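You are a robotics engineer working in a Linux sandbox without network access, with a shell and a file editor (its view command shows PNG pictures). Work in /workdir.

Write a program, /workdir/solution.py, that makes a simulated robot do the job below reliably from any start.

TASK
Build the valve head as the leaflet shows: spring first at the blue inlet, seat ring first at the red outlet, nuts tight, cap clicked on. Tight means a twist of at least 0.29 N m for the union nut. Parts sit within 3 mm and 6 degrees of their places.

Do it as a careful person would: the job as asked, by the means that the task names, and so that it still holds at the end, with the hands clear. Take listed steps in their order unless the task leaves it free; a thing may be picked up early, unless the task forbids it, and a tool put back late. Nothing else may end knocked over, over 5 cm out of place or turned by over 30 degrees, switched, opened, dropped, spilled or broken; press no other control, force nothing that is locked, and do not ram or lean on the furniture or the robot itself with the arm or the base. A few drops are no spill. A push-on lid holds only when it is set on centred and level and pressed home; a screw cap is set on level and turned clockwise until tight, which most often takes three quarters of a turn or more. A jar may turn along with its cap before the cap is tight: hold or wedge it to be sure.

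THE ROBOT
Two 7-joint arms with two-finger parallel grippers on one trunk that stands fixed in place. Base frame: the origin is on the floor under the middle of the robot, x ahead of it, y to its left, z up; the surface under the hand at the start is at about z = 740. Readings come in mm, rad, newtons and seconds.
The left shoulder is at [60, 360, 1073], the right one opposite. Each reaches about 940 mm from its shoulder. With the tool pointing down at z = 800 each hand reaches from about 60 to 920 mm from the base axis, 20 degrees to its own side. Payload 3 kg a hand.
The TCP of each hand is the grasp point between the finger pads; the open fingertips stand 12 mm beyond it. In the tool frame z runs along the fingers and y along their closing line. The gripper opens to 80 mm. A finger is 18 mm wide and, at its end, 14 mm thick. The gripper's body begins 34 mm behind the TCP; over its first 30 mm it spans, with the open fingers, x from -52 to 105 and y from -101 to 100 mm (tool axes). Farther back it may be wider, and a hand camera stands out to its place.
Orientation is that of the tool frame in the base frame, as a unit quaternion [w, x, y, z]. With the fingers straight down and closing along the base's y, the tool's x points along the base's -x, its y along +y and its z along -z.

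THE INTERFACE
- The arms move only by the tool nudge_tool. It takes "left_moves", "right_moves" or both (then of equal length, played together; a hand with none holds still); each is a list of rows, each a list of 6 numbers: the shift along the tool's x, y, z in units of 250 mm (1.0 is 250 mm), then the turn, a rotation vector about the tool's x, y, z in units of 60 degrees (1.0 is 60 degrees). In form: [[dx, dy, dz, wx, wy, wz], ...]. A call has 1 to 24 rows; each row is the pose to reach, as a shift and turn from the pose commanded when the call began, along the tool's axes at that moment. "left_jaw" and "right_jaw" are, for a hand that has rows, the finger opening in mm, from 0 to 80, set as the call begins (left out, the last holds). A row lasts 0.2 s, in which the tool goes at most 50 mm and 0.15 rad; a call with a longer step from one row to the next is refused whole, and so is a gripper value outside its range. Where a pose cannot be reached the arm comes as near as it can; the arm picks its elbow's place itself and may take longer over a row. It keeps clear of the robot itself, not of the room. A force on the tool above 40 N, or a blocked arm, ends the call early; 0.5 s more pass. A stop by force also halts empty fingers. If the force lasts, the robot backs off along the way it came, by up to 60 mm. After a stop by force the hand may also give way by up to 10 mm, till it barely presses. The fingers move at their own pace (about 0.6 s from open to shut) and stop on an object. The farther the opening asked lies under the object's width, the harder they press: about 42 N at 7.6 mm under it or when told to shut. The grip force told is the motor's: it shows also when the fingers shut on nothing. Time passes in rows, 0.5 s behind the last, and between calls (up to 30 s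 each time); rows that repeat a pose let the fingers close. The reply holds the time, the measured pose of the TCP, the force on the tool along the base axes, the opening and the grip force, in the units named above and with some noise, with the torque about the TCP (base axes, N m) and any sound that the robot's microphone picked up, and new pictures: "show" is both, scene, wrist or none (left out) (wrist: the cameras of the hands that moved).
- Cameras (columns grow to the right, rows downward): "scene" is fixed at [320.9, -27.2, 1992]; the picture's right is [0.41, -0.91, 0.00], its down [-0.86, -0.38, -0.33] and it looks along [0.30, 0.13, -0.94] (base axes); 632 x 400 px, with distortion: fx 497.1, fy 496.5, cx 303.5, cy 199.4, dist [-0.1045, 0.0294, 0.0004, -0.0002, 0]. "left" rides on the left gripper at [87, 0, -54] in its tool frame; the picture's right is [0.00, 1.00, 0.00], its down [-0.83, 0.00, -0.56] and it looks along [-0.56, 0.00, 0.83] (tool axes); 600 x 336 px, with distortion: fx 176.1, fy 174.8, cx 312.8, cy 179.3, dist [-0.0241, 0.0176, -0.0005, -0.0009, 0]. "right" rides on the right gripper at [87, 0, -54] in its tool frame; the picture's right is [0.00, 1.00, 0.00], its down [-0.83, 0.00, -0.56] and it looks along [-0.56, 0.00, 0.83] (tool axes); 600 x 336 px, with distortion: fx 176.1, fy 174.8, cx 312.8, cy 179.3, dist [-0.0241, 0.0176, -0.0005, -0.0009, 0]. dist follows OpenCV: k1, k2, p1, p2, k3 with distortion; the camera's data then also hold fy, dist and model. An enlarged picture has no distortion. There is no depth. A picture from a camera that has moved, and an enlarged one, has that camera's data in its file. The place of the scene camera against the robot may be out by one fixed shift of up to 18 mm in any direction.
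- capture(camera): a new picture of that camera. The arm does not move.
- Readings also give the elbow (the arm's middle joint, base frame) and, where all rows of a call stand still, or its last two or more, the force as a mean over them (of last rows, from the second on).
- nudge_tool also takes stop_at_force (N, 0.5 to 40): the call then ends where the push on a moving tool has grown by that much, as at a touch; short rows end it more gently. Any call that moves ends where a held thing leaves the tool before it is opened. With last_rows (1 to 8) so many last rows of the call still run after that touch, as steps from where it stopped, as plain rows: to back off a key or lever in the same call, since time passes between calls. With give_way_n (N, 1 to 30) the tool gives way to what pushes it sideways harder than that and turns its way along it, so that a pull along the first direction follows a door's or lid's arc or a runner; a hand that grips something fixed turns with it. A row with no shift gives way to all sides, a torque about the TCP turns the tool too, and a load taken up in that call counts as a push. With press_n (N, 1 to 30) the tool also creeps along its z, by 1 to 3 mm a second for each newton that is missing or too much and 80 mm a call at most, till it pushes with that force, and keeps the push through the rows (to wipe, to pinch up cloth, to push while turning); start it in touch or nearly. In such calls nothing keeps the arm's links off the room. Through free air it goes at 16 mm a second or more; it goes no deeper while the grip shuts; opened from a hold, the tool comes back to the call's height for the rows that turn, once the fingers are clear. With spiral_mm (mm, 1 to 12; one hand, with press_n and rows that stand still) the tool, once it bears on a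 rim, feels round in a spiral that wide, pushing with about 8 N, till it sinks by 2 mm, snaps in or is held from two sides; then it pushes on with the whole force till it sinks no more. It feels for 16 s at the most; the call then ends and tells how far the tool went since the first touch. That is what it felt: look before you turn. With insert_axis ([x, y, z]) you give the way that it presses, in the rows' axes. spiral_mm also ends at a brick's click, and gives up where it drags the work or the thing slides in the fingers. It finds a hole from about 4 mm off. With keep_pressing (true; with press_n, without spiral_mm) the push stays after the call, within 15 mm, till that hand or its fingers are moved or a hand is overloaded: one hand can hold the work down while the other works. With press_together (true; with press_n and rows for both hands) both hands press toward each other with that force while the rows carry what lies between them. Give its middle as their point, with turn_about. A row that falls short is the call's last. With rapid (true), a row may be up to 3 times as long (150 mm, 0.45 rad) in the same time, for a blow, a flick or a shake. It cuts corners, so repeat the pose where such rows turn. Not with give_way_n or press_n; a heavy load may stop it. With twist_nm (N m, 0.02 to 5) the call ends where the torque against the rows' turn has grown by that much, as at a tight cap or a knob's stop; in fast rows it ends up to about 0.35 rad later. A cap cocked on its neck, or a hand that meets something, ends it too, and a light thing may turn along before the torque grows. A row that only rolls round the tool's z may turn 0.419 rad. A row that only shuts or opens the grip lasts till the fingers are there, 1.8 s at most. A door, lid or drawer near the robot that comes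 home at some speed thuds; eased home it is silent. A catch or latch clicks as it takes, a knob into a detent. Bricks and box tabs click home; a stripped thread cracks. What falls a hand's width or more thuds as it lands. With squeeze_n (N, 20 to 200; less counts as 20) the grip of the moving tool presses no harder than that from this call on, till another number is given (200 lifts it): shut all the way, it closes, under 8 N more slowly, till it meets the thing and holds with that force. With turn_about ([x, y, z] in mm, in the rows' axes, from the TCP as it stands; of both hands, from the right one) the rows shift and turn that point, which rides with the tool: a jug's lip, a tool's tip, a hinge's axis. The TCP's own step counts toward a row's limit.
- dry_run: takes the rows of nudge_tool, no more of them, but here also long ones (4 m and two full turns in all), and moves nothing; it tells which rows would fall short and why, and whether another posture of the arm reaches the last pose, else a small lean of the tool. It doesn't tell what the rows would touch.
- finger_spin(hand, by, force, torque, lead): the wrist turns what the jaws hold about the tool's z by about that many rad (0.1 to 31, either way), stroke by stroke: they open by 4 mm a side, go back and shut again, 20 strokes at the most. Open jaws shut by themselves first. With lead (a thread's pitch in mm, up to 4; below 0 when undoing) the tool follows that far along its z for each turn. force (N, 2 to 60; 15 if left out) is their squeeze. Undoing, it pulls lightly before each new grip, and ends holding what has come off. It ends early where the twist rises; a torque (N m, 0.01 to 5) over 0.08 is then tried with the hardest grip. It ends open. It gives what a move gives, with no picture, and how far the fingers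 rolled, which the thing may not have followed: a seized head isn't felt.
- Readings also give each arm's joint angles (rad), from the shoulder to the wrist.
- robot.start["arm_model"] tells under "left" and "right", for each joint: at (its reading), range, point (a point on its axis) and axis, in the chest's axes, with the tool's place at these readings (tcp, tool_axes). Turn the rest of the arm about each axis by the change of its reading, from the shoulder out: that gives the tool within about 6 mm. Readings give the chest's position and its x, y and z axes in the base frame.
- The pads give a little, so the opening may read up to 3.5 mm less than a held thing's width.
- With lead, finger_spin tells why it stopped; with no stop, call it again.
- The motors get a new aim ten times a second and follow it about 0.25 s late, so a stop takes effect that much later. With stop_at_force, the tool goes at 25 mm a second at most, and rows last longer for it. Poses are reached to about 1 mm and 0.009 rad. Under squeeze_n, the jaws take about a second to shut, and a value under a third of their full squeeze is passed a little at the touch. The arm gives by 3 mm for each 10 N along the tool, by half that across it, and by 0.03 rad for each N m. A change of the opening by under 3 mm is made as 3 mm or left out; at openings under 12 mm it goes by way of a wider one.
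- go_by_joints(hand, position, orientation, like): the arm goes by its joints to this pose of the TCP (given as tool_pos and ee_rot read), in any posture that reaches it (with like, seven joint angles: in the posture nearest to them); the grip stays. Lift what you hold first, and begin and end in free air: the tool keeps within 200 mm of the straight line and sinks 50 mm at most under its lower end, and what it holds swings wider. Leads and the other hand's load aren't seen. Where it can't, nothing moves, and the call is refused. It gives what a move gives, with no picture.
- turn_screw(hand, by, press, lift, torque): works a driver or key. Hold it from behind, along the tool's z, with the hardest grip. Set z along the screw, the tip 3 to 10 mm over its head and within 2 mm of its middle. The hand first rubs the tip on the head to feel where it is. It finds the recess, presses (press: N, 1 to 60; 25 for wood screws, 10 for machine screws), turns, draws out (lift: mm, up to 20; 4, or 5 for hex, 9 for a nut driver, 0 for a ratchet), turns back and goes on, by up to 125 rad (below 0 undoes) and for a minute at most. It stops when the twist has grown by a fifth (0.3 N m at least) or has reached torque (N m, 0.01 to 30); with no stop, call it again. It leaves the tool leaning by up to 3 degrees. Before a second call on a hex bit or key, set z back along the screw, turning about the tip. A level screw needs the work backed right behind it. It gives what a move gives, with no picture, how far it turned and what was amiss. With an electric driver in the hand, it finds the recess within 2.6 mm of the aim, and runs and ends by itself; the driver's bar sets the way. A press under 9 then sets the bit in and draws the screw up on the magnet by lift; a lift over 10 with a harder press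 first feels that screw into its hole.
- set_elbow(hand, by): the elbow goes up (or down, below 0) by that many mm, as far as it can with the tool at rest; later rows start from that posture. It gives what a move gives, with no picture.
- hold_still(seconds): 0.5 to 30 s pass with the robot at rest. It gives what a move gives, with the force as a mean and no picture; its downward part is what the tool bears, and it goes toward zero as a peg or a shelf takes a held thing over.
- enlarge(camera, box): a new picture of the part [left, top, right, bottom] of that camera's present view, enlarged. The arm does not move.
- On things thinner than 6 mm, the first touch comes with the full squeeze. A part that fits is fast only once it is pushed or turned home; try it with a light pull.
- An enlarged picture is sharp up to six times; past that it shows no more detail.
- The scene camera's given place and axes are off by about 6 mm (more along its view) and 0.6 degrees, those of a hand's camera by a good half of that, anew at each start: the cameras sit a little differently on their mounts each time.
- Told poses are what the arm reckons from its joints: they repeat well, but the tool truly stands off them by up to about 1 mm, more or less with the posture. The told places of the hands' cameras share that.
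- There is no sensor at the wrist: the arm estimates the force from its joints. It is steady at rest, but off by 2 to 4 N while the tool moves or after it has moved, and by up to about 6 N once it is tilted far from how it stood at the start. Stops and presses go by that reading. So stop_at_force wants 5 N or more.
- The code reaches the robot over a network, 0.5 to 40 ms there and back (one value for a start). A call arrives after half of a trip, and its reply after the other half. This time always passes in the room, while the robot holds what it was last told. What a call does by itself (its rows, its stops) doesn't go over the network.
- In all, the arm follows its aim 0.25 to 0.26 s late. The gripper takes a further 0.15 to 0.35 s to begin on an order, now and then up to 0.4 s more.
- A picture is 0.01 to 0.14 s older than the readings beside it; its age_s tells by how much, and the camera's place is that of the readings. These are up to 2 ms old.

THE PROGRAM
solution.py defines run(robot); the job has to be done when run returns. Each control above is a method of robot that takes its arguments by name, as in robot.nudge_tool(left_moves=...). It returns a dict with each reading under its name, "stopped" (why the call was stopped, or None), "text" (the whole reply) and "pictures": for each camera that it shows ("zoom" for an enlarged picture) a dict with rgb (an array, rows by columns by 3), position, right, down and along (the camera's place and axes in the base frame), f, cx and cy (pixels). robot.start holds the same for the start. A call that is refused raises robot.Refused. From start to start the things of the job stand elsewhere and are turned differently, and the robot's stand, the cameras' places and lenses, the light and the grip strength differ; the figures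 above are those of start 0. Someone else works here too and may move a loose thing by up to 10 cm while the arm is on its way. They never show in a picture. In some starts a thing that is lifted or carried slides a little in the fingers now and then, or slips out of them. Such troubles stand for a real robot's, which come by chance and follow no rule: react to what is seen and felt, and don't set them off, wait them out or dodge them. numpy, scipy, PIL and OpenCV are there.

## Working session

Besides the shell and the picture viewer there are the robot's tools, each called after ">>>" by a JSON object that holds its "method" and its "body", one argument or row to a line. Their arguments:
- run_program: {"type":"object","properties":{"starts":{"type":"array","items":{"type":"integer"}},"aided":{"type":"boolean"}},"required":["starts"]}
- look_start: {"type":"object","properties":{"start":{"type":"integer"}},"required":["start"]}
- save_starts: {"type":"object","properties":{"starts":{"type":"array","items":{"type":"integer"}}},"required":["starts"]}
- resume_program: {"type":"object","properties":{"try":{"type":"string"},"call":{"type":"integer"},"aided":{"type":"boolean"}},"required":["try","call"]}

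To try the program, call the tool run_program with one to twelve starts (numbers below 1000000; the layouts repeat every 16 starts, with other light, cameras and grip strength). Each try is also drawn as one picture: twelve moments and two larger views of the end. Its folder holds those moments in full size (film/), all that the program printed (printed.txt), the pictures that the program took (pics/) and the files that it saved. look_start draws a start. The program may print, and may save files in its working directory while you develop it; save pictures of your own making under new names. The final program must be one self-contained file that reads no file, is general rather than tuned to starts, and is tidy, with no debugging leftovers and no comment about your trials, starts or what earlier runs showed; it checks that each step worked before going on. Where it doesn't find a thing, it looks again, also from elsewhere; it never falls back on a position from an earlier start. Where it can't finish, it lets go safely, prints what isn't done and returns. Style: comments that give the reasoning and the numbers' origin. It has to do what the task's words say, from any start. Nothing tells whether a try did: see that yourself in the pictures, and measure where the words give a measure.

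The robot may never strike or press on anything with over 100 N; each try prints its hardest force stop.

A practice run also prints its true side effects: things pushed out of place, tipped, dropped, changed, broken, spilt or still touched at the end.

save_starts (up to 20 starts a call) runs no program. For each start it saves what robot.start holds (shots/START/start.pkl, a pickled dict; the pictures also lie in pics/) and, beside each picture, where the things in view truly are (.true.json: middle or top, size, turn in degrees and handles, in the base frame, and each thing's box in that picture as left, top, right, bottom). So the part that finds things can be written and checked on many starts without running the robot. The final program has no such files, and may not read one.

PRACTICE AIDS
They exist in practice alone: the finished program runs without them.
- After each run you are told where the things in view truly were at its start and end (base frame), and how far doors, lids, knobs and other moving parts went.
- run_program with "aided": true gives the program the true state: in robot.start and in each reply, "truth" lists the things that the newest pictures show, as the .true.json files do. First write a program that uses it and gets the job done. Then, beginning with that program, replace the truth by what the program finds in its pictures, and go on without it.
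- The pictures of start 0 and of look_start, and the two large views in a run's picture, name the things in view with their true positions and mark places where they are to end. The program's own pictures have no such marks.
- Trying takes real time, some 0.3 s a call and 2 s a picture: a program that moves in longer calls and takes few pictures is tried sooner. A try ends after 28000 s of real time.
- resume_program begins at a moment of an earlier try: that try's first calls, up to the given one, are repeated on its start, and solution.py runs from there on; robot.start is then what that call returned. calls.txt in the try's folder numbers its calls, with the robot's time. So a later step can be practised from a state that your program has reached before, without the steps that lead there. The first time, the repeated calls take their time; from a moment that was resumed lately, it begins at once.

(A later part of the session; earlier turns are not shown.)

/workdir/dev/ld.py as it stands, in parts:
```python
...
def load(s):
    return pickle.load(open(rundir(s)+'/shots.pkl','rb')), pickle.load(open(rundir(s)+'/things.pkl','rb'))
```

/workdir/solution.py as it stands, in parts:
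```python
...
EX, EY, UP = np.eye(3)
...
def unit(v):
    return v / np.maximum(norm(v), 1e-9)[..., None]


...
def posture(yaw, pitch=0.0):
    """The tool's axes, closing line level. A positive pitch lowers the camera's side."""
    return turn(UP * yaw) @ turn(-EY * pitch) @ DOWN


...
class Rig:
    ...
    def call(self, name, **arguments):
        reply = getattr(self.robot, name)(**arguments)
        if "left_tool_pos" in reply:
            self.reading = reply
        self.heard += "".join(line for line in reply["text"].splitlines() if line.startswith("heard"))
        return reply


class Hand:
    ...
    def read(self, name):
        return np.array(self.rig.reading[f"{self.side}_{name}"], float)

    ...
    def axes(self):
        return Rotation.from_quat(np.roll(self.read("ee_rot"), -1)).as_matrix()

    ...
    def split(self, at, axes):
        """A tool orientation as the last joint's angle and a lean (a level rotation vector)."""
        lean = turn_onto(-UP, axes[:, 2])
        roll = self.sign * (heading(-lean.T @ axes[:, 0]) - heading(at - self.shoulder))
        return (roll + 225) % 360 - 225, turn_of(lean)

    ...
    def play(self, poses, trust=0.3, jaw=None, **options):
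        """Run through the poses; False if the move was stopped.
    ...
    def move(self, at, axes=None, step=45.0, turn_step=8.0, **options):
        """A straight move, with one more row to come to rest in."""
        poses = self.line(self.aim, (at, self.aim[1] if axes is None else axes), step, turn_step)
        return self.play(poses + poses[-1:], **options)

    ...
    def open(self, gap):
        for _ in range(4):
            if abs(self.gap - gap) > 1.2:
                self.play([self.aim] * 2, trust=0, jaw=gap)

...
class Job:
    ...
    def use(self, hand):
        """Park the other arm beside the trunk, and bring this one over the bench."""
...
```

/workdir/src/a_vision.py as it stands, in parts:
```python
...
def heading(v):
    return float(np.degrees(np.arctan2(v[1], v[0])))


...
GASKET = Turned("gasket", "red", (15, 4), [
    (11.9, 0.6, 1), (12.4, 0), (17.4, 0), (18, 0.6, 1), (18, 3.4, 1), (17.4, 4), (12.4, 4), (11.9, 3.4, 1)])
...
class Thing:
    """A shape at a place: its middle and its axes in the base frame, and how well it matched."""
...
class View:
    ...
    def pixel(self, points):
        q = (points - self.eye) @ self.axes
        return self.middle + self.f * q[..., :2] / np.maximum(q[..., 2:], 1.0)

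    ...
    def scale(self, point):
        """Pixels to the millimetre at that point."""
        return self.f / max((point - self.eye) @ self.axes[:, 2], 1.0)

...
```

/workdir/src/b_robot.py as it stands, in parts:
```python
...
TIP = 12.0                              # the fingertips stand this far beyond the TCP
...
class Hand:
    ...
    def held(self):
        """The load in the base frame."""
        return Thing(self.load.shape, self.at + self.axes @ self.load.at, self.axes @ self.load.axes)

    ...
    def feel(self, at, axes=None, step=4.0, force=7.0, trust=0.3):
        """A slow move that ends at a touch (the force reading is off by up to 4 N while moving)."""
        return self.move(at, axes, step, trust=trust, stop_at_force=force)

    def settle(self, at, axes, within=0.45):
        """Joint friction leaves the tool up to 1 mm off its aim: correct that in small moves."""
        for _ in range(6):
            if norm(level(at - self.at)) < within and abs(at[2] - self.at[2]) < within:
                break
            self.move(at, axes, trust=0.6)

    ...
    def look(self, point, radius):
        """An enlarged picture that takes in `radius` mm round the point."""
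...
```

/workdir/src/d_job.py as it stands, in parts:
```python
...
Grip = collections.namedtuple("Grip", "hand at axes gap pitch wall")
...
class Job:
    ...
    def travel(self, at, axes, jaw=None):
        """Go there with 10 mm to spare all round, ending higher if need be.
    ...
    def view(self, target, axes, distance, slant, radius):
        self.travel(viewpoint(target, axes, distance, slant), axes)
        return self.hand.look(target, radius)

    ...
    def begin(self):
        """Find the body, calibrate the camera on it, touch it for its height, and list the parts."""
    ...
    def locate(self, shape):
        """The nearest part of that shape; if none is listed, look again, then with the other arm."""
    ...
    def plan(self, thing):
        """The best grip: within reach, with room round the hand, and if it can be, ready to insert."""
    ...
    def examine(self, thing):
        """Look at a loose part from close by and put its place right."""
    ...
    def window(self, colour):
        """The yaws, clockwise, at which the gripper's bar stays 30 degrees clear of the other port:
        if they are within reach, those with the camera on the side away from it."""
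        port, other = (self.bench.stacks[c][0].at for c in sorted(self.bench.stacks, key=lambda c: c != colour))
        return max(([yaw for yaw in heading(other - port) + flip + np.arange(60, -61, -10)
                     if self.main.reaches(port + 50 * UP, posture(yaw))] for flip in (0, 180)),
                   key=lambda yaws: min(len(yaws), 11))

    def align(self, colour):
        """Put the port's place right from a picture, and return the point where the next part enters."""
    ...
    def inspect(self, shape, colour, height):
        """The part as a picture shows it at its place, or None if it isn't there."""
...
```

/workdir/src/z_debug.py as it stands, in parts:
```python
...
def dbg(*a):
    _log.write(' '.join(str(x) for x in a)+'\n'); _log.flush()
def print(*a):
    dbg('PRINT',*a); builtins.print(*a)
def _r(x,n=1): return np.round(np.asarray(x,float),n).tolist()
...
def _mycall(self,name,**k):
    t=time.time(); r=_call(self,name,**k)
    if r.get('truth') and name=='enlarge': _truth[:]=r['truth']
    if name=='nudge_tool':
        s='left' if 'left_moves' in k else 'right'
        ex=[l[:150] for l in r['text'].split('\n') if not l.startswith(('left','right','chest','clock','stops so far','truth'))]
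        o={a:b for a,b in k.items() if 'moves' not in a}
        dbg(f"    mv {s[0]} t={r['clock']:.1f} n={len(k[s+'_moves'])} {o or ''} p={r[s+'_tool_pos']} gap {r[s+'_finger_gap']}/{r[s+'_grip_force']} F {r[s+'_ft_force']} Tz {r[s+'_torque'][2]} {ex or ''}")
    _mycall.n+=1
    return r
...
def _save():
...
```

View /workdir/runs/020_start2/film.png

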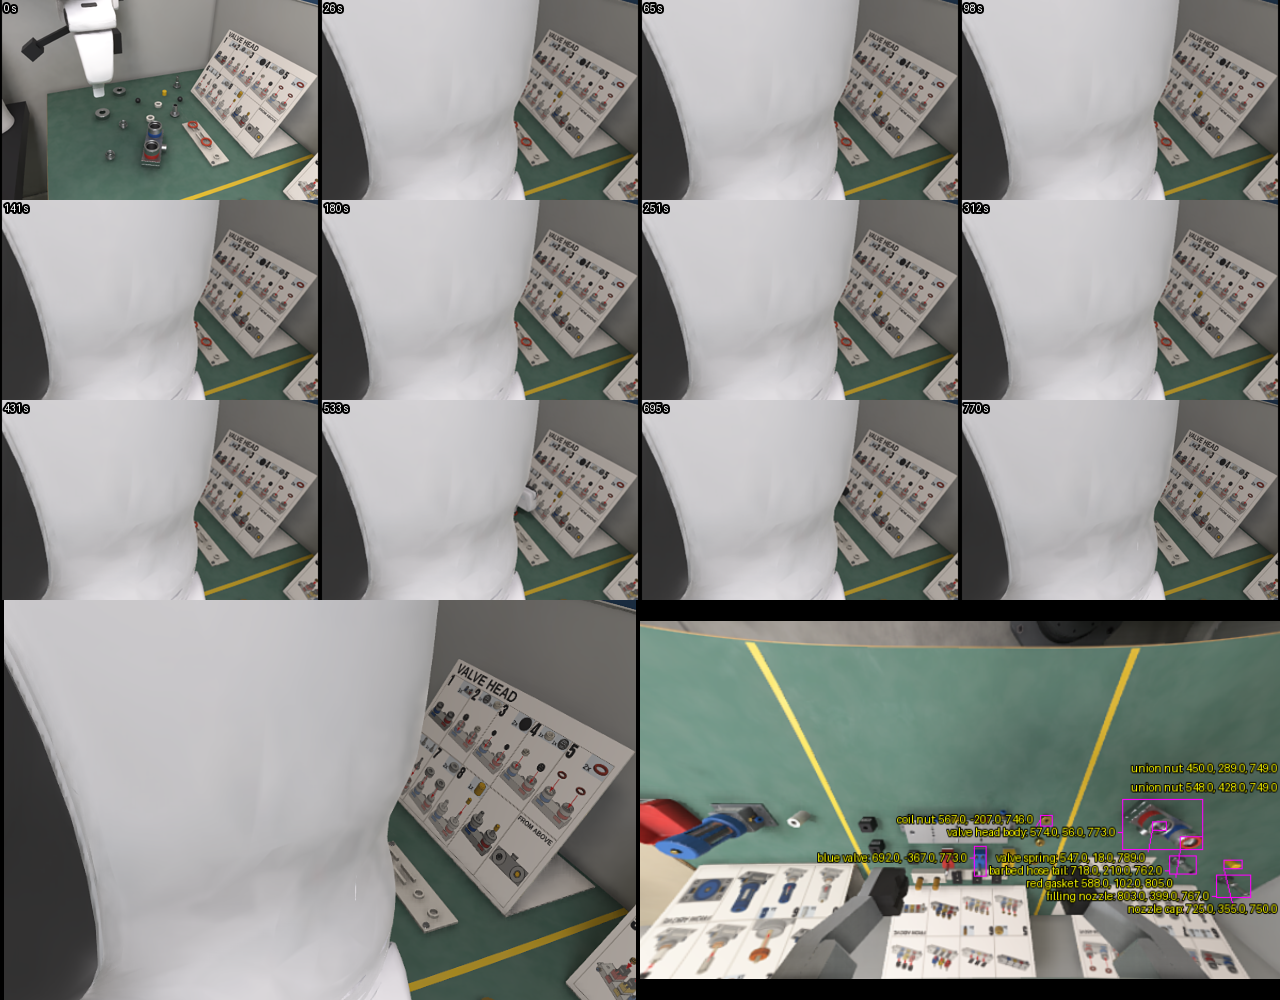

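```bash
cd /workdir && python - <<'E'
import re
s=open('src/z_debug.py').read()
s=s.replace("if not l.startswith(('left','right','chest','clock','stops so far','truth'))]","if not l.startswith(('left','right','chest','clock','stops so far','truth','hardest'))]")
s=s.replace("ex=[l[:150] for","ex=[l[:110] for")
s=s.replace("Tz {r[s+'_torque'][2]} {ex or ''}","Tz {r[s+'_torque'][2]} el {_r(r[s+'_elbow'],0)} {ex or ''}")
open('src/z_debug.py','w').write(s)
E
cat > mk.sh <<'E'
#!/bin/bash
# dev build: with the debug wrapper (and an experiment file, if given); "final": without
cd /workdir; if [ "$1" = final ]; then cat src/[a-y]_*.py > solution.py; else cat src/[a-z]_*.py $1 > solution.py; fi; python -m py_compile solution.py && wc -l solution.py
E
cat > dev/x1.py <<'E'

def run(robot):
    job=Job(robot); job.use(job.hands[0]); h=job.hand
    def show(tag):
        e=h.read('elbow')-h.shoulder; w=h.at-207*h.axes[:,2]-h.shoulder
        n=unit(np.cross(UP,w))
        print(tag,'roll',round(h.split(h.at,h.axes)[0]),'el',_r(h.read('elbow'),0),'out',round(e@n),'q',_r(np.degrees(h.read('joint angles')),0))
    print(robot.start['pictures']['scene']['position'], job.hands[1].read('elbow'))
    print([ (j['at'],j['range']) for j in robot.start['arm_model']['left']['joints']] if 'joints' in robot.start['arm_model']['left'] else robot.start['arm_model']['left'])
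    show('start')
    p=np.array([600,120,950.])
    for yaw in (0,-60,-120,-180,-120,-60,0,60,0):
        h.move(p,posture(yaw)); show(f'yaw {yaw}')
    h.move(p,posture(-150)); show('yaw -150')
    r=job.rig.call('set_elbow',hand='left',by=100); show('set'); print(r['text'][:300])
    h.move(p+[0,0,-30],posture(-150)); show('down')
    for k in range(3):
        h.play([h.aim]*10); show('wait')
    h.move(p+[50,50,-30],posture(-150)); show('side')
    h.move(p,posture(0)); show('yaw 0')
    r=job.rig.call('set_elbow',hand='left',by=100); show('set'); print(r['text'][:300])
    h.move(p,posture(-100)); show('yaw -100')
    h.move(p,posture(60)); show('yaw 60')
E
./mk.sh dev/x1.py
```

```text
1354 solution.py
```

>>> {"method": "run_program", "body": {
  "starts": [2],
  "aided": true
}}

```text
start 2: the program ran to its end; ended at 55 s after 23 calls; force stops 0; side effects: none; picture: runs/021_start2/film.png
truly, at the start (base frame, mm): valve head body middle [574.0, 56.0, 773.0], turned -116.0 degrees; valve spring middle [434.0, 72.0, 750.0], turned 17.0 degrees; valve ball middle [601.0, 333.0, 751.0], turned 6.0 degrees; seat ring middle [611.0, 210.0, 746.0], turned -80.0 degrees; red gasket middle [735.0, 116.0, 756.0], turned -76.0 degrees; seat ring middle [670.0, 285.0, 746.0], turned -76.0 degrees; valve ball middle [766.0, 287.0, 751.0], turned -7.0 degrees; valve spring middle [508.0, 204.0, 750.0], turned -90.0 degrees; red gasket middle [736.0, 23.0, 756.0], turned -98.0 degrees; barbed hose tail middle [707.0, 208.0, 762.0], turned -104.0 degrees; filling nozzle middle [803.0, 399.0, 767.0], turned -13.0 degrees; union nut middle [450.0, 289.0, 749.0], turned 91.0 degrees; union nut middle [548.0, 428.0, 749.0], turned -156.0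 degrees; nozzle cap middle [725.0, 355.0, 750.0], turned -86.0 degrees; coil nut middle [567.0, -207.0, 746.0], turned -90.0 degrees; coil nut middle [642.0, -207.0, 746.0], turned -90.0 degrees
truly, at the end (base frame, mm): valve head body middle [574.0, 56.0, 773.0], turned -116.0 degrees; valve spring middle [434.0, 72.0, 750.0], turned 17.0 degrees; valve ball middle [601.0, 333.0, 751.0], turned 6.0 degrees; seat ring middle [611.0, 210.0, 746.0], turned -80.0 degrees; red gasket middle [735.0, 116.0, 756.0], turned -76.0 degrees; seat ring middle [670.0, 285.0, 746.0], turned -76.0 degrees; valve ball middle [766.0, 287.0, 751.0], turned -7.0 degrees; valve spring middle [508.0, 204.0, 750.0], turned -90.0 degrees; red gasket middle [736.0, 23.0, 756.0], turned -98.0 degrees; barbed hose tail middle [707.0, 208.0, 762.0], turned -104.0 degrees; filling nozzle middle [803.0, 399.0, 767.0], turned -13.0 degrees; union nut middle [450.0, 289.0, 749.0], turned 91.0 degrees; union nut middle [548.0, 428.0, 749.0], turned -156.0 degrees; nozzle cap middle [725.0, 355.0, 750.0], turned -86.0 degrees; valve head leaflet middle [938.0, 130.0, 873.0], turned -90.0 degrees; coil nut middle [567.0, -207.0, 746.0], turned -90.0 degrees
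ll 24 el [218.0, 313.0, 1355.0] out 21 q [9.0, 16.0, 16.0, 117.0, -6.0, 48.0, 28.0]
yaw -60 roll -36 el [222.0, 322.0, 1354.0] out 31 q [2.0, 17.0, 23.0, 117.0, -9.0, 48.0, -30.0]
yaw -120 roll -96 el [227.0, 333.0, 1352.0] out 43 q [-5.0, 18.0, 30.0, 117.0, -12.0, 48.0, -88.0]
yaw -180 roll -156 el [235.0, 347.0, 1349.0] out 59 q [-13.0, 20.0, 39.0, 116.0, -16.0, 49.0, -145.0]
yaw -120 roll -96 el [228.0, 332.0, 1352.0] out 43 q [-5.0, 18.0, 30.0, 117.0, -12.0, 48.0, -88.0]
yaw -60 roll -36 el [222.0, 320.0, 1354.0] out 30 q [3.0, 17.0, 21.0, 117.0, -8.0, 48.0, -30.0]
yaw 0 roll 24 el [218.0, 310.0, 1355.0] out 19 q [11.0, 16.0, 14.0, 117.0, -5.0, 48.0, 27.0]
yaw 60 roll 84 el [213.0, 301.0, 1355.0] out 8 q [18.0, 16.0, 7.0, 117.0, -2.0, 48.0, 85.0]
yaw 0 roll 24 el [217.0, 310.0, 1355.0] out 18 q [11.0, 16.0, 13.0, 117.0, -5.0, 48.0, 27.0]
yaw -150 roll -126 el [231.0, 341.0, 1351.0] out 52 q [-10.0, 19.0, 35.0, 117.0, -14.0, 48.0, -117.0]
set roll -126 el [212.0, 299.0, 1355.0] out 6 q [20.0, 16.0, 5.0, 117.0, -2.0, 47.0, -125.0]
clock: 31.1
left_tool_pos: [600.1, 119.7, 950.4]
left_ee_rot: [0.0, 0.966, 0.259, 0.001]
left_ft_force: [0.9, -0.6, -1.5]
left_torque: [0.1, -0.01, -0.04]
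left_finger_gap: 80.0
left_grip_force: 0.0
left_joint angles: [0.344, 0.271, 0.079, 2.042, -0.03, 0.829, -2.178]
left_elbow: [212.0, 299.0, 1355.
down roll -126 el [225.0, 294.0, 1347.0] out 7 q [20.0, 18.0, 5.0, 118.0, -2.0, 44.0, -125.0]
wait roll -126 el [225.0, 294.0, 1347.0] out 7 q [20.0, 18.0, 5.0, 118.0, -2.0, 44.0, -125.0]
wait roll -126 el [225.0, 294.0, 1347.0] out 7 q [20.0, 18.0, 5.0, 118.0, -2.0, 44.0, -125.0]
wait roll -126 el [225.0, 294.0, 1347.0] out 7 q [20.0, 18.0, 5.0, 118.0, -2.0, 44.0, -125.0]
side roll -132 el [250.0, 305.0, 1333.0] out 6 q [15.0, 23.0, 3.0, 111.0, -2.0, 46.0, -131.0]
yaw 0 roll 24 el [202.0, 273.0, 1354.0] out -22 q [39.0, 16.0, -16.0, 117.0, 6.0, 48.0, 20.0]
set roll 24 el [202.0, 273.0, 1354.0] out -22 q [39.0, 16.0, -16.0, 117.0, 6.0, 48.0, 20.0]
clock: 46.4
left_tool_pos: [600.3, 120.5, 949.8]
left_ee_rot: [-0.002, 0.001, 1.0, 0.002]
left_ft_force: [0.8, 0.7, -0.8]
left_torque: [0.05, 0.05, -0.07]
left_finger_gap: 80.0
left_grip_force: 0.1
left_joint angles: [0.689, 0.283, -0.283, 2.037, 0.103, 0.84, 0.346]
left_elbow: [202.0, 273.1, 1354.0
yaw -100 roll -76 el [209.0, 290.0, 1355.0] out -3 q [27.0, 16.0, -3.0, 117.0, 1.0, 48.0, -77.0]
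yaw 60 roll 84 el [196.0, 263.0, 1353.0] out -34 q [47.0, 17.0, -24.0, 117.0, 10.0, 48.0, 77.0]
```

```bash
cd /workdir && head -5 runs/021_start2/printed.txt | cut -c1-1800; cat > dev/x2.py <<'E'

def run(robot):
    for s in ('left','right'): print(s,robot.start[s+'_tool_pos'],robot.start[s+'_elbow'],_r(np.degrees(robot.start[s+'_joint angles']),0))
    r=robot.capture(camera='scene')
E
./mk.sh dev/x2.py
```

```text
[ 367.3 -465.4 1308.6] [ -88.9 -418.1 1358. ]
{'at': [-0.04992, -0.28501, 0.01361, 2.33543, 0.00489, 1.09048, -0.03997], 'range': [[-2.86234, 2.86234], [-1.72788, 1.72788], [-2.86234, 2.86234], [0.10472, 3.03687], [-2.86234, 2.86234], [-0.57596, 3.12414], [-3.64774, 2.07694]], 'point': [[60.0, 360.0, 0.0], [60.0, 360.0, 0.0], [-28.7, 355.6, 303.3], [50.4, 358.4, 326.4], [428.9, 372.7, 222.4], [428.9, 372.7, 222.4], [516.9, 376.1, 115.5]], 'axis': [[0.0, 0.0, -1.0], [-0.0499, 0.9988, 0.0], [0.2808, 0.014, -0.9597], [-0.0368, 0.9993, 0.0038], [-0.8865, -0.0344, 0.4615], [-0.0391, 0.9992, -0.0005], [-0.0006, 0.0005, 1.0]], 'slides': [False, False, False, False, False, False, False], 'tcp': [516.9, 376.0, 15.5], 'tool_axes': [[-1.0, 0.0009, -0.0006], [0.0009, 1.0, -0.0005], [0.0006, -0.0005, -1.0]]}
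start roll 23 el [111.0, 330.0, 1394.0] out -7 q [8.0, -4.0, 16.0, 131.0, 1.0, 53.0, 22.0]
yaw 0 roll 24 el [218.0, 313.0, 1355.0] out 21 q [9.0, 16.0, 16.0, 117.0, -6.0, 48.0, 28.0]
yaw -60 roll -36 el [222.0, 322.0, 1354.0] out 31 q [2.0, 17.0, 23.0, 117.0, -9.0, 48.0, -30.0]
1335 solution.py
```

>>> {"method": "resume_program", "body": {
  "try": "020_start2",
  "call": 102
}}

```text
start 2: the program ran to its end; ended at 180 s after 1 calls; force stops 0; side effects: none; picture: runs/022_start2/film.png
truly, at the start (base frame, mm): valve head body middle [574.0, 56.0, 773.0], turned -116.0 degrees; valve spring middle [434.0, 72.0, 750.0], turned 17.0 degrees; valve ball middle [601.0, 333.0, 751.0], turned 6.0 degrees; seat ring middle [611.0, 210.0, 746.0], turned -80.0 degrees; red gasket middle [735.0, 116.0, 756.0], turned -76.0 degrees; seat ring middle [670.0, 285.0, 746.0], turned -76.0 degrees; valve ball middle [766.0, 287.0, 751.0], turned -7.0 degrees; valve spring middle [508.0, 204.0, 750.0], turned -90.0 degrees; red gasket middle [736.0, 23.0, 756.0], turned -98.0 degrees; barbed hose tail middle [707.0, 208.0, 762.0], turned -104.0 degrees; filling nozzle middle [803.0, 399.0, 767.0], turned -13.0 degrees; union nut middle [450.0, 289.0, 749.0], turned 91.0 degrees; union nut middle [548.0, 428.0, 749.0], turned -156.0 degrees; nozzle cap middle [725.0, 355.0, 750.0], turned -86.0 degrees; coil nut middle [567.0, -207.0, 746.0], turned -90.0 degrees; coil nut middle [642.0, -207.0, 746.0], turned -90.0 degrees
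truly, at the end (base frame, mm): valve head body middle [574.0, 56.0, 773.0], turned -116.0 degrees; valve spring middle [434.0, 72.0, 750.0], turned 17.0 degrees; valve ball middle [601.0, 333.0, 751.0], turned 6.0 degrees; seat ring middle [548.0, 17.0, 760.0], turned -85.0 degrees; red gasket middle [735.0, 116.0, 756.0], turned -76.0 degrees; seat ring middle [670.0, 285.0, 746.0], turned -76.0 degrees; valve ball middle [766.0, 287.0, 751.0], turned -7.0 degrees; valve spring middle [587.0, 100.0, 764.0], turned 173.0 degrees; red gasket middle [736.0, 23.0, 756.0], turned -98.0 degrees; barbed hose tail middle [707.0, 208.0, 762.0], turned -104.0 degrees; filling nozzle middle [803.0, 399.0, 767.0], turned -13.0 degrees; union nut middle [450.0, 289.0, 749.0], turned 91.0 degrees; union nut middle [548.0, 428.0, 749.0], turned -156.0 degrees; nozzle cap middle [725.0, 355.0, 750.0], turned -86.0 degrees; valve head leaflet middle [938.0, 130.0, 873.0], turned -90.0 degrees; coil nut middle [567.0, -207.0, 746.0], turned -90.0 degrees
left [599.1, 329.7, 815.5] [266.0, 430.0, 1315.9] [-30.0, 29.0, 31.0, 128.0, -29.0, 30.0, -87.0]
right [379.9, -380.2, 1059.8] [-89.0, -418.1, 1358.1] [13.0, -43.0, -16.0, 158.0, -12.0, 65.0, 6.0]
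```

```bash
cd /workdir && ls shots/2/pics shots | head -30; python - <<'E'
import cv2,numpy as np,pickle
ims=[]
for s in range(16):
    d=pickle.load(open(f'shots/{s}/start.pkl','rb'))
    p=d['pictures']['scene']; im=cv2.resize(p['rgb'],(474,300),interpolation=cv2.INTER_AREA)
    cv2.putText(im,f"{s} {np.round(p['position']).astype(int).tolist()}",(3,14),0,0.5,(255,255,0),1); ims.append(im)
cv2.imwrite('/tmp/sc.jpg',np.vstack([np.hstack(ims[i:i+4]) for i in range(0,16,4)])[...,::-1])
E
```

```text
shots:
0
1
10
11
12
13
14
15
2
3
4
5
6
7
8
9

shots/2/pics:
000_left.json
000_left.png
000_left.true.json
000_right.json
000_right.png
000_right.true.json
000_scene.json
000_scene.png
000_scene.true.json
```

View /tmp/sc.jpg

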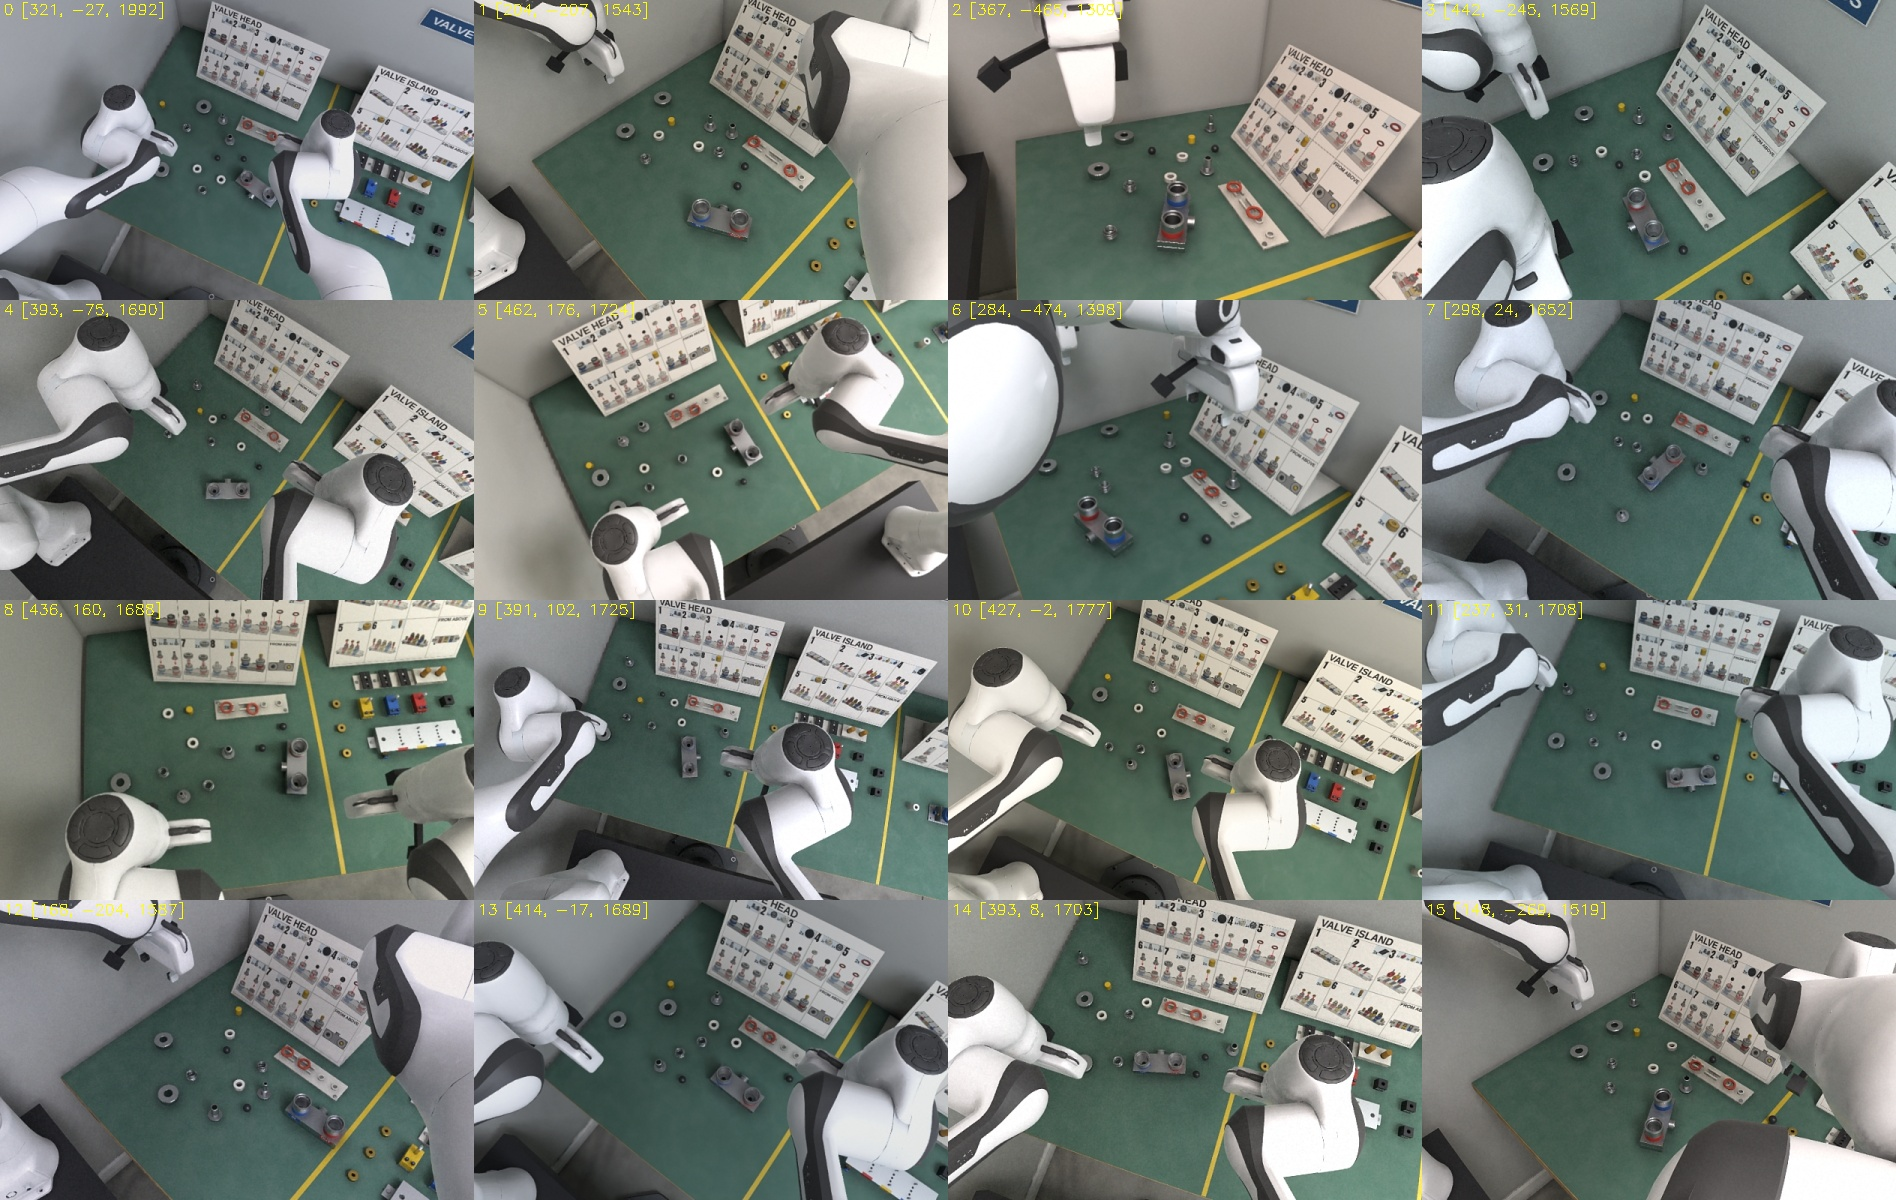

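```bash
cd /workdir && cat > dev/x3.py <<'E'

def run(robot):
    global _job
    job=_job=Job(robot); job.use(job.hands[0]); h=job.hand; b=job.bench
    def show(tag):
        q=np.degrees(h.read('joint angles'))
        dbg(tag,'t',job.rig.reading['clock'],'roll',round(h.split(h.at,h.axes)[0]),'el',_r(h.read('elbow'),0),'delta',round(q[0]+heading(h.at-h.shoulder)),'q',_r(q,0),_r(h.at))
    def tuck(d):
        q=h.read('joint angles'); dd=np.radians(d-heading(h.at-h.shoulder))-q[0]
        like=q+dd*np.array([1,0,-1.1,0,0.5,0,-0.3])
        r=job.rig.call('go_by_joints',hand='left',position=h.aim[0].tolist(),orientation=np.roll(Rotation.from_matrix(h.aim[1]).as_quat(),1).tolist(),like=like.tolist())
        dbg([l for l in r['text'].split('\n') if not l.startswith(('left','right','chest','clock','stops so far','truth','hardest'))])
        h.aim=h.at,h.axes
    for p in ([450,300,900],[600,120,850],[750,250,850]):
        p=np.array(p,float)
        h.move(p+[0,0,40],posture(0)); show('at')
        tuck(25); show('25')
        h.move(p+[0,0,40],posture(-150)); show('-150')
        tuck(25); show('25')
        h.move(p+[0,0,40],posture(0)); show('0')
        tuck(15); show('15')
    job.begin()
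    def snap(name,view,pt,half=32):
        c=view.pixel(pt); k=400/(2*half*view.scale(pt))
        M=np.array([[k,0,200-k*c[0]],[0,k,200-k*c[1]]]); im=cv2.warpAffine(view.rgb,M,(400,400),flags=cv2.INTER_CUBIC)
        cv2.putText(im,name,(3,14),0,0.5,(255,255,0),1); shots.append(im)
        dbg('   ',name,[(t['centre'],t['tilt']) for t in _truth if t['name']=='red gasket'],'tcp',_r(h.at),'gap',h.gap)
    shots=[]
    try:
      for colour,gap in (('blue',26),('red',22)):
        thing=job.locate(GASKET)
        b.loose.remove(thing); b.loose.append(thing)
        job.bad_grips=[Grip(h,thing.at,np.eye(3),15,0,1)]
        grip=job.plan(thing)
        job.travel(grip.at+55*UP,grip.axes,jaw=grip.gap); job.examine(thing); grip=job.plan(thing)
        job.travel(grip.at+30*UP,grip.axes,jaw=grip.gap)
        h.feel(grip.at+7*UP,step=5); h.settle(grip.at+7*UP,grip.axes,0.6); h.feel(grip.at-0.5*UP,step=2,force=6)
        snap('open',h.look(thing.at,32),thing.at)
        h.open(gap); b.loose.remove(thing)
        snap('shut',h.look(thing.at,32),thing.at)
        h.load=Thing(GASKET,(thing.at-h.at)@h.axes); h.load.width=gap; h.load.axes=h.axes.T
        port=b.stacks[colour][0]; yaws=job.window(colour); axes=posture(yaws[len(yaws)//2])
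        job.travel(port.top+UP*(TIP+35),axes)
        snap('carried',h.look(h.held.at,32),h.held.at)
        mouth=job.align(colour); dbg('mouth',_r(mouth))
        h.feel(mouth+UP*(TIP+5),step=5); h.settle(mouth+UP*(TIP+5),axes)
        h.feel(mouth+UP*(TIP+0.3),step=1.5,force=6)
        snap('down',h.look(mouth,32),mouth)
        h.open(37); h.load=None
        snap('37',h.look(mouth,32),mouth)
        h.open(46)
        snap('46',h.look(mouth,32),mouth)
        h.move(h.aim[0]+UP*30)
        snap('up',h.look(mouth,32),mouth)
        job.inspect(GASKET,colour,62)
        snap('insp',h.look(mouth,32),mouth)
    except Exception: print(traceback.format_exc()[-1500:])
    shots+=[shots[0]*0]*(-len(shots)%4)
    cv2.imwrite('shots.jpg',np.vstack([np.hstack(shots[i:i+4]) for i in range(0,len(shots),4)])[...,::-1]); _save()
E
./mk.sh dev/x3.py
```

```text
1390 solution.py
```

>>> {"method": "run_program", "body": {
  "starts": [2,3],
  "aided": true
}}

```text
start 2: the program crashed; ended at 52 s after 22 calls; force stops 0; side effects: none; picture: runs/023_start2/film.png
truly, at the start (base frame, mm): valve head body middle [574.0, 56.0, 773.0], turned -116.0 degrees; valve spring middle [434.0, 72.0, 750.0], turned 17.0 degrees; valve ball middle [601.0, 333.0, 751.0], turned 6.0 degrees; seat ring middle [611.0, 210.0, 746.0], turned -80.0 degrees; red gasket middle [735.0, 116.0, 756.0], turned -76.0 degrees; seat ring middle [670.0, 285.0, 746.0], turned -76.0 degrees; valve ball middle [766.0, 287.0, 751.0], turned -7.0 degrees; valve spring middle [508.0, 204.0, 750.0], turned -90.0 degrees; red gasket middle [736.0, 23.0, 756.0], turned -98.0 degrees; barbed hose tail middle [707.0, 208.0, 762.0], turned -104.0 degrees; filling nozzle middle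 [803.0, 399.0, 767.0], turned -13.0 degrees; union nut middle [450.0, 289.0, 749.0], turned 91.0 degrees; union nut middle [548.0, 428.0, 749.0], turned -156.0 degrees; nozzle cap middle [725.0, 355.0, 750.0], turned -86.0 degrees; coil nut middle [567.0, -207.0, 746.0], turned -90.0 degrees; coil nut middle [642.0, -207.0, 746.0], turned -90.0 degrees
truly, at the end (base frame, mm): valve head body middle [574.0, 56.0, 773.0], turned -116.0 degrees; valve spring middle [434.0, 72.0, 750.0], turned 17.0 degrees; valve ball middle [601.0, 333.0, 751.0], turned 6.0 degrees; seat ring middle [611.0, 210.0, 746.0], turned -80.0 degrees; red gasket middle [735.0, 116.0, 756.0], turned -76.0 degrees; seat ring middle [670.0, 285.0, 746.0], turned -76.0 degrees; valve ball middle [766.0, 287.0, 751.0], turned -7.0 degrees; valve spring middle [508.0, 204.0, 750.0], turned -90.0 degrees; red gasket middle [736.0, 23.0, 756.0], turned -98.0 degrees; barbed hose tail middle [707.0, 208.0, 762.0], turned -104.0 degrees; filling nozzle middle [803.0, 399.0, 767.0], turned -13.0 degrees; union nut middle [450.0, 289.0, 749.0], turned 91.0 degrees; union nut middle [548.0, 428.0, 749.0], turned -156.0 degrees; nozzle cap middle [725.0, 355.0, 750.0], turned -86.0 degrees; coil nut middle [567.0, -207.0, 746.0], turned -90.0 degrees; blue valve middle [692.0, -367.0, 773.0], turned -90.0 degrees
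Traceback (most recent call last):
  File "solution.py", line 1353, in run
    job.begin()
    ~~~~~~~~~^^
  File "solution.py", line 1308, in g
    try: r=f(self,*a,**k)
           ~^^^^^^^^^^^^^
  File "solution.py", line 826, in begin
    views = self.survey()
  File "solution.py", line 1308, in g
    try: r=f(self,*a,**k)
           ~^^^^^^^^^^^^^
  File "solution.py", line 816, in survey
    views.append(self.view(target, posture(0, pitch), 346, 15, 150))
                 ~~~~~~~~~^^^^^^^^^^^^^^^^^^^^^^^^^^^^^^^^^^^^^^^^^
  File "solution.py", line 805, in view
    self.travel(viewpoint(target, axes, distance, slant), axes)
    ~~~~~~~~~~~^^^^^^^^^^^^^^^^^^^^^^^^^^^^^^^^^^^^^^^^^^^^^^^^
  File "solution.py", line 799, in travel
    raise Mishap("the arm was stopped on its way")
<run_path>.Mishap: the arm was stopped on its way

start 3: the program ran to its end; ended at 198 s after 119 calls; force stops 0; side effects: none; picture: runs/023_start3/film.png
truly, at the start (base frame, mm): valve head body middle [638.0, 78.0, 773.0], turned 84.0 degrees; valve spring middle [728.0, 258.0, 750.0], turned -128.0 degrees; valve ball middle [671.0, 252.0, 751.0], turned -76.0 degrees; seat ring middle [712.0, 189.0, 746.0], turned -3.0 degrees; red gasket middle [788.0, 174.0, 756.0], turned -89.0 degrees; seat ring middle [652.0, 316.0, 746.0], turned 164.0 degrees; valve ball middle [683.0, -28.0, 751.0], turned -92.0 degrees; valve spring middle [575.0, 325.0, 750.0], turned 53.0 degrees; red gasket middle [784.0, 98.0, 756.0], turned -85.0 degrees; barbed hose tail middle [838.0, 271.0, 762.0], turned 82.0 degrees; filling nozzle middle [798.0, 363.0, 767.0], turned 157.0 degrees; union nut middle [502.0, 359.0, 749.0], turned 161.0 degrees; union nut middle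 [669.0, 459.0, 749.0], turned -18.0 degrees; nozzle cap middle [775.0, 427.0, 750.0], turned -80.0 degrees; coil nut middle [617.0, -157.0, 746.0], turned -90.0 degrees
truly, at the end (base frame, mm): valve head body middle [638.0, 78.0, 773.0], turned 84.0 degrees; valve spring middle [728.0, 258.0, 750.0], turned -128.0 degrees; valve ball middle [671.0, 252.0, 751.0], turned -76.0 degrees; seat ring middle [712.0, 189.0, 746.0], turned -3.0 degrees; red gasket middle [650.0, 123.0, 803.0], turned -144.0 degrees; seat ring middle [652.0, 316.0, 746.0], turned 164.0 degrees; valve ball middle [683.0, -28.0, 751.0], turned -92.0 degrees; valve spring middle [575.0, 325.0, 750.0], turned 53.0 degrees; red gasket middle [640.0, 32.0, 802.0], turned -107.0 degrees; barbed hose tail middle [838.0, 271.0, 762.0], turned 82.0 degrees; filling nozzle middle [798.0, 363.0, 767.0], turned 157.0 degrees; union nut middle [502.0, 359.0, 749.0], turned 161.0 degrees; union nut middle [669.0, 459.0, 749.0], turned -18.0 degrees; nozzle cap middle [775.0, 427.0, 750.0], turned -80.0 degrees; coil nut middle [617.0, -157.0, 746.0], turned -90.0 degrees; coil nut middle [692.0, -157.0, 746.0], turned -90.0 degrees
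```

```bash
cd /workdir && cut -c1-250 runs/023_start2/log.txt | tail -32; grep -v "^    mv\|^  fit\|^>" runs/023_start3/log.txt | cut -c1-200 | tail -32
```

```text
25 t 13.2 roll -141 el [72.0, 398.0, 1397.0] delta 26 q [34.0, -15.0, -27.0, 156.0, -11.0, 38.0, -133.0] [450.1, 299.8, 940.1]
    mv l t=17.7 n=20  p=[450.0, 300.3, 940.0] gap 80.0/0.0 F [0.4, -0.4, -1.7] Tz 0.0 el [67.0, 366.0, 1399.0] 
0 t 17.7 roll 9 el [67.0, 366.0, 1399.0] delta 5 q [14.0, -14.0, -5.0, 156.0, -2.0, 38.0, 10.0] [450.0, 300.3, 940.0]
[]
15 t 18.5 roll 9 el [67.0, 370.0, 1399.0] delta 8 q [16.0, -14.0, -8.0, 156.0, -3.0, 38.0, 11.0] [449.9, 300.4, 939.9]
    mv l t=20.4 n=7  p=[599.2, 118.8, 890.3] gap 80.0/0.1 F [-0.5, -0.2, 1.7] Tz -0.06 el [235.0, 281.0, 1337.0] 
at t 20.4 roll 24 el [235.0, 281.0, 1337.0] delta 1 q [25.0, 21.0, -1.0, 118.0, 1.0, 40.0, 23.0] [599.2, 118.8, 890.3]
[]
25 t 21.7 roll 24 el [216.0, 237.0, 1332.0] delta 24 q [48.0, 24.0, -25.0, 118.0, 15.0, 42.0, 14.0] [600.4, 120.0, 889.7]
    mv l t=26.2 n=20  p=[600.0, 120.1, 890.9] gap 80.0/0.1 F [-0.4, 0.1, -0.8] Tz -0.12 el [234.0, 283.0, 1338.0] 
-150 t 26.2 roll -127 el [234.0, 283.0, 1338.0] delta 0 q [24.0, 21.0, 0.0, 119.0, -0.0, 39.0, -126.0] [600.0, 120.1, 890.9]
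[]
25 t 27.7 roll -126 el [212.0, 230.0, 1331.0] delta 28 q [52.0, 24.0, -29.0, 118.0, 17.0, 42.0, -138.0] [599.9, 120.3, 890.4]
    mv l t=32.2 n=20  p=[600.1, 120.2, 890.0] gap 80.0/0.2 F [0.1, 1.1, 0.0] Tz -0.11 el [182.0, 166.0, 1306.0] 
0 t 32.2 roll 24 el [182.0, 166.0, 1306.0] delta 51 q [75.0, 34.0, -53.0, 116.0, 38.0, 48.0, -1.0] [600.1, 120.2, 890.0]
[]
15 t 33.8 roll 24 el [215.0, 237.0, 1333.0] delta 25 q [49.0, 24.0, -25.0, 118.0, 15.0, 41.0, 14.0] [599.0, 119.9, 890.0]
    mv l t=35.5 n=6  p=[751.3, 250.2, 889.4] gap 80.0/0.1 F [0.0, 0.2, -0.8] Tz -0.06 el [308.0, 265.0, 1262.0] 
at t 35.5 roll 9 el [308.0, 265.0, 1262.0] delta 19 q [28.0, 41.0, -24.0, 90.0, 19.0, 54.0, -2.0] [751.3, 250.2, 889.4]
[]
25 t 36.3 roll 9 el [307.0, 258.0, 1261.0] delta 21 q [30.0, 41.0, -26.0, 90.0, 21.0, 54.0, -3.0] [750.4, 250.4, 889.4]
    mv l t=40.8 n=20  p=[750.1, 249.3, 890.9] gap 80.0/0.0 F [-0.4, 0.8, -1.1] Tz 0.0 el [315.0, 318.0, 1272.0] 
-150 t 40.8 roll -141 el [315.0, 318.0, 1272.0] delta 0 q [9.0, 38.0, -0.0, 91.0, -0.0, 51.0, -140.0] [750.1, 249.3, 890.9]
[]
25 t 42.1 roll -141 el [308.0, 271.0, 1266.0] delta 17 q [26.0, 40.0, -21.0, 91.0, 16.0, 52.0, -150.0] [750.3, 250.3, 890.2]
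    mv l t=46.6 n=20  p=[750.0, 249.2, 890.2] gap 80.0/0.0 F [-0.5, -0.6, -0.6] Tz 0.05 el [299.0, 210.0, 1238.0] 
0 t 46.6 roll 9 el [299.0, 210.0, 1238.0] delta 35 q [44.0, 49.0, -45.0, 88.0, 38.0, 59.0, -11.0] [750.0, 249.2, 890.2]
[]
15 t 47.8 roll 9 el [307.0, 260.0, 1262.0] delta 21 q [30.0, 41.0, -25.0, 90.0, 21.0, 54.0, -2.0] [750.5, 249.6, 890.1]
> begin [] call 21 real 13
> survey [] call 21 real 13
    mv l t=52.3 n=23  p=[466.4, 350.6, 1007.0] gap 80.0/0.2 F [-0.1, -1.0, 0.1] Tz -0.01 el [35.0, 429.0, 1391.0] ['the left forearm leant on something, up to 19 N', 'stopped in row 20 (left hand): the arm was blocked; the commanded pose is now the m
[]
25 t 42.2 roll -141 el [308.0, 272.0, 1266.0] delta 17 q [26.0, 40.0, -20.0, 90.0, 16.0, 53.0, -150.0] [750.0, 250.3, 890.4]
0 t 46.7 roll 9 el [298.0, 212.0, 1240.0] delta 35 q [44.0, 48.0, -44.0, 89.0, 38.0, 59.0, -12.0] [749.8, 249.9, 889.2]
[]
15 t 48.0 roll 9 el [306.0, 260.0, 1263.0] delta 21 q [30.0, 41.0, -25.0, 90.0, 21.0, 53.0, -2.0] [749.7, 249.7, 889.7]
  mount [1.72, 1.35, 5.25, 0.1, -0.03, -0.18] mark [650.37, 122.8, 805.75]
  top 740.5
  mount [1.72, 1.76, 4.76, 0.1, -0.03, -0.18] mark [650.39, 122.79, 806.5]
  loose [('union nut', [502.0, 360.0, 750.0], np.float64(0.77)), ('seat ring', [712.0, 189.0, 746.0], np.float64(0.86)), ('seat ring', [652.0, 316.0, 746.0], np.float64(0.84)), ('ball', [671.0, 252.0,
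  ports {'blue': [640.0, 32.0, 773.5], 'red': [650.0, 123.0, 773.5]} top 740.5
  grip left [787.0, 97.0, 764.2] yaw -40 pitch 0 wall 0
  grip left [784.9, 98.0, 767.5] yaw -70 pitch 0 wall 0
    open [([788.0, 174.0, 756.0], 0), ([784.0, 98.0, 756.0], 0)] tcp [785.4, 98.0, 767.2] gap 50.2
    shut [([788.0, 174.0, 756.0], 0), ([785.0, 99.0, 756.0], 0)] tcp [785.4, 98.1, 767.5] gap 26.2
    carried [([788.0, 174.0, 756.0], 0), ([639.0, 33.0, 842.0], 0)] tcp [639.7, 31.7, 852.9] gap 26.2
mouth [640.2, 31.6, 806.5]
    down [([788.0, 174.0, 756.0], 0), ([640.0, 32.0, 808.0], 0)] tcp [639.9, 31.3, 818.6] gap 26.2
    37 [([788.0, 174.0, 756.0], 0), ([640.0, 32.0, 802.0], 0)] tcp [639.9, 31.3, 818.6] gap 37.2
    46 [([788.0, 174.0, 756.0], 0), ([640.0, 32.0, 802.0], 0)] tcp [639.8, 31.3, 818.5] gap 46.0
    up [([788.0, 174.0, 756.0], 0), ([640.0, 32.0, 802.0], 0)] tcp [640.0, 31.4, 848.5] gap 46.0
    insp [([788.0, 174.0, 756.0], 0), ([640.0, 32.0, 802.0], 0)] tcp [631.8, -46.0, 877.2] gap 46.0
  grip left [790.0, 174.0, 764.2] yaw -90 pitch 0 wall 0
  grip left [788.6, 173.7, 767.1] yaw -40 pitch 0 wall 0
    open [([788.0, 174.0, 756.0], 0), ([640.0, 32.0, 802.0], 0)] tcp [788.5, 173.7, 766.6] gap 50.2
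    shut [([788.0, 174.0, 756.0], 0), ([640.0, 32.0, 802.0], 0)] tcp [788.4, 173.6, 766.6] gap 21.7
    carried [([650.0, 124.0, 843.0], 0), ([640.0, 32.0, 802.0], 0)] tcp [650.0, 123.3, 853.9] gap 21.7
mouth [650.4, 122.9, 806.5]
    down [([650.0, 124.0, 808.0], 0), ([640.0, 32.0, 802.0], 0)] tcp [650.5, 122.9, 818.8] gap 21.7
    37 [([650.0, 123.0, 803.0], 3), ([640.0, 32.0, 802.0], 0)] tcp [650.5, 123.0, 818.8] gap 36.9
    46 [([650.0, 123.0, 803.0], 3), ([640.0, 32.0, 802.0], 0)] tcp [650.5, 123.0, 818.8] gap 46.0
    up [([650.0, 123.0, 803.0], 3), ([640.0, 32.0, 802.0], 0)] tcp [649.7, 123.4, 848.1] gap 46.0
    insp [([650.0, 123.0, 803.0], 3), ([640.0, 32.0, 802.0], 0)] tcp [641.4, 45.1, 877.0] gap 46.0
```

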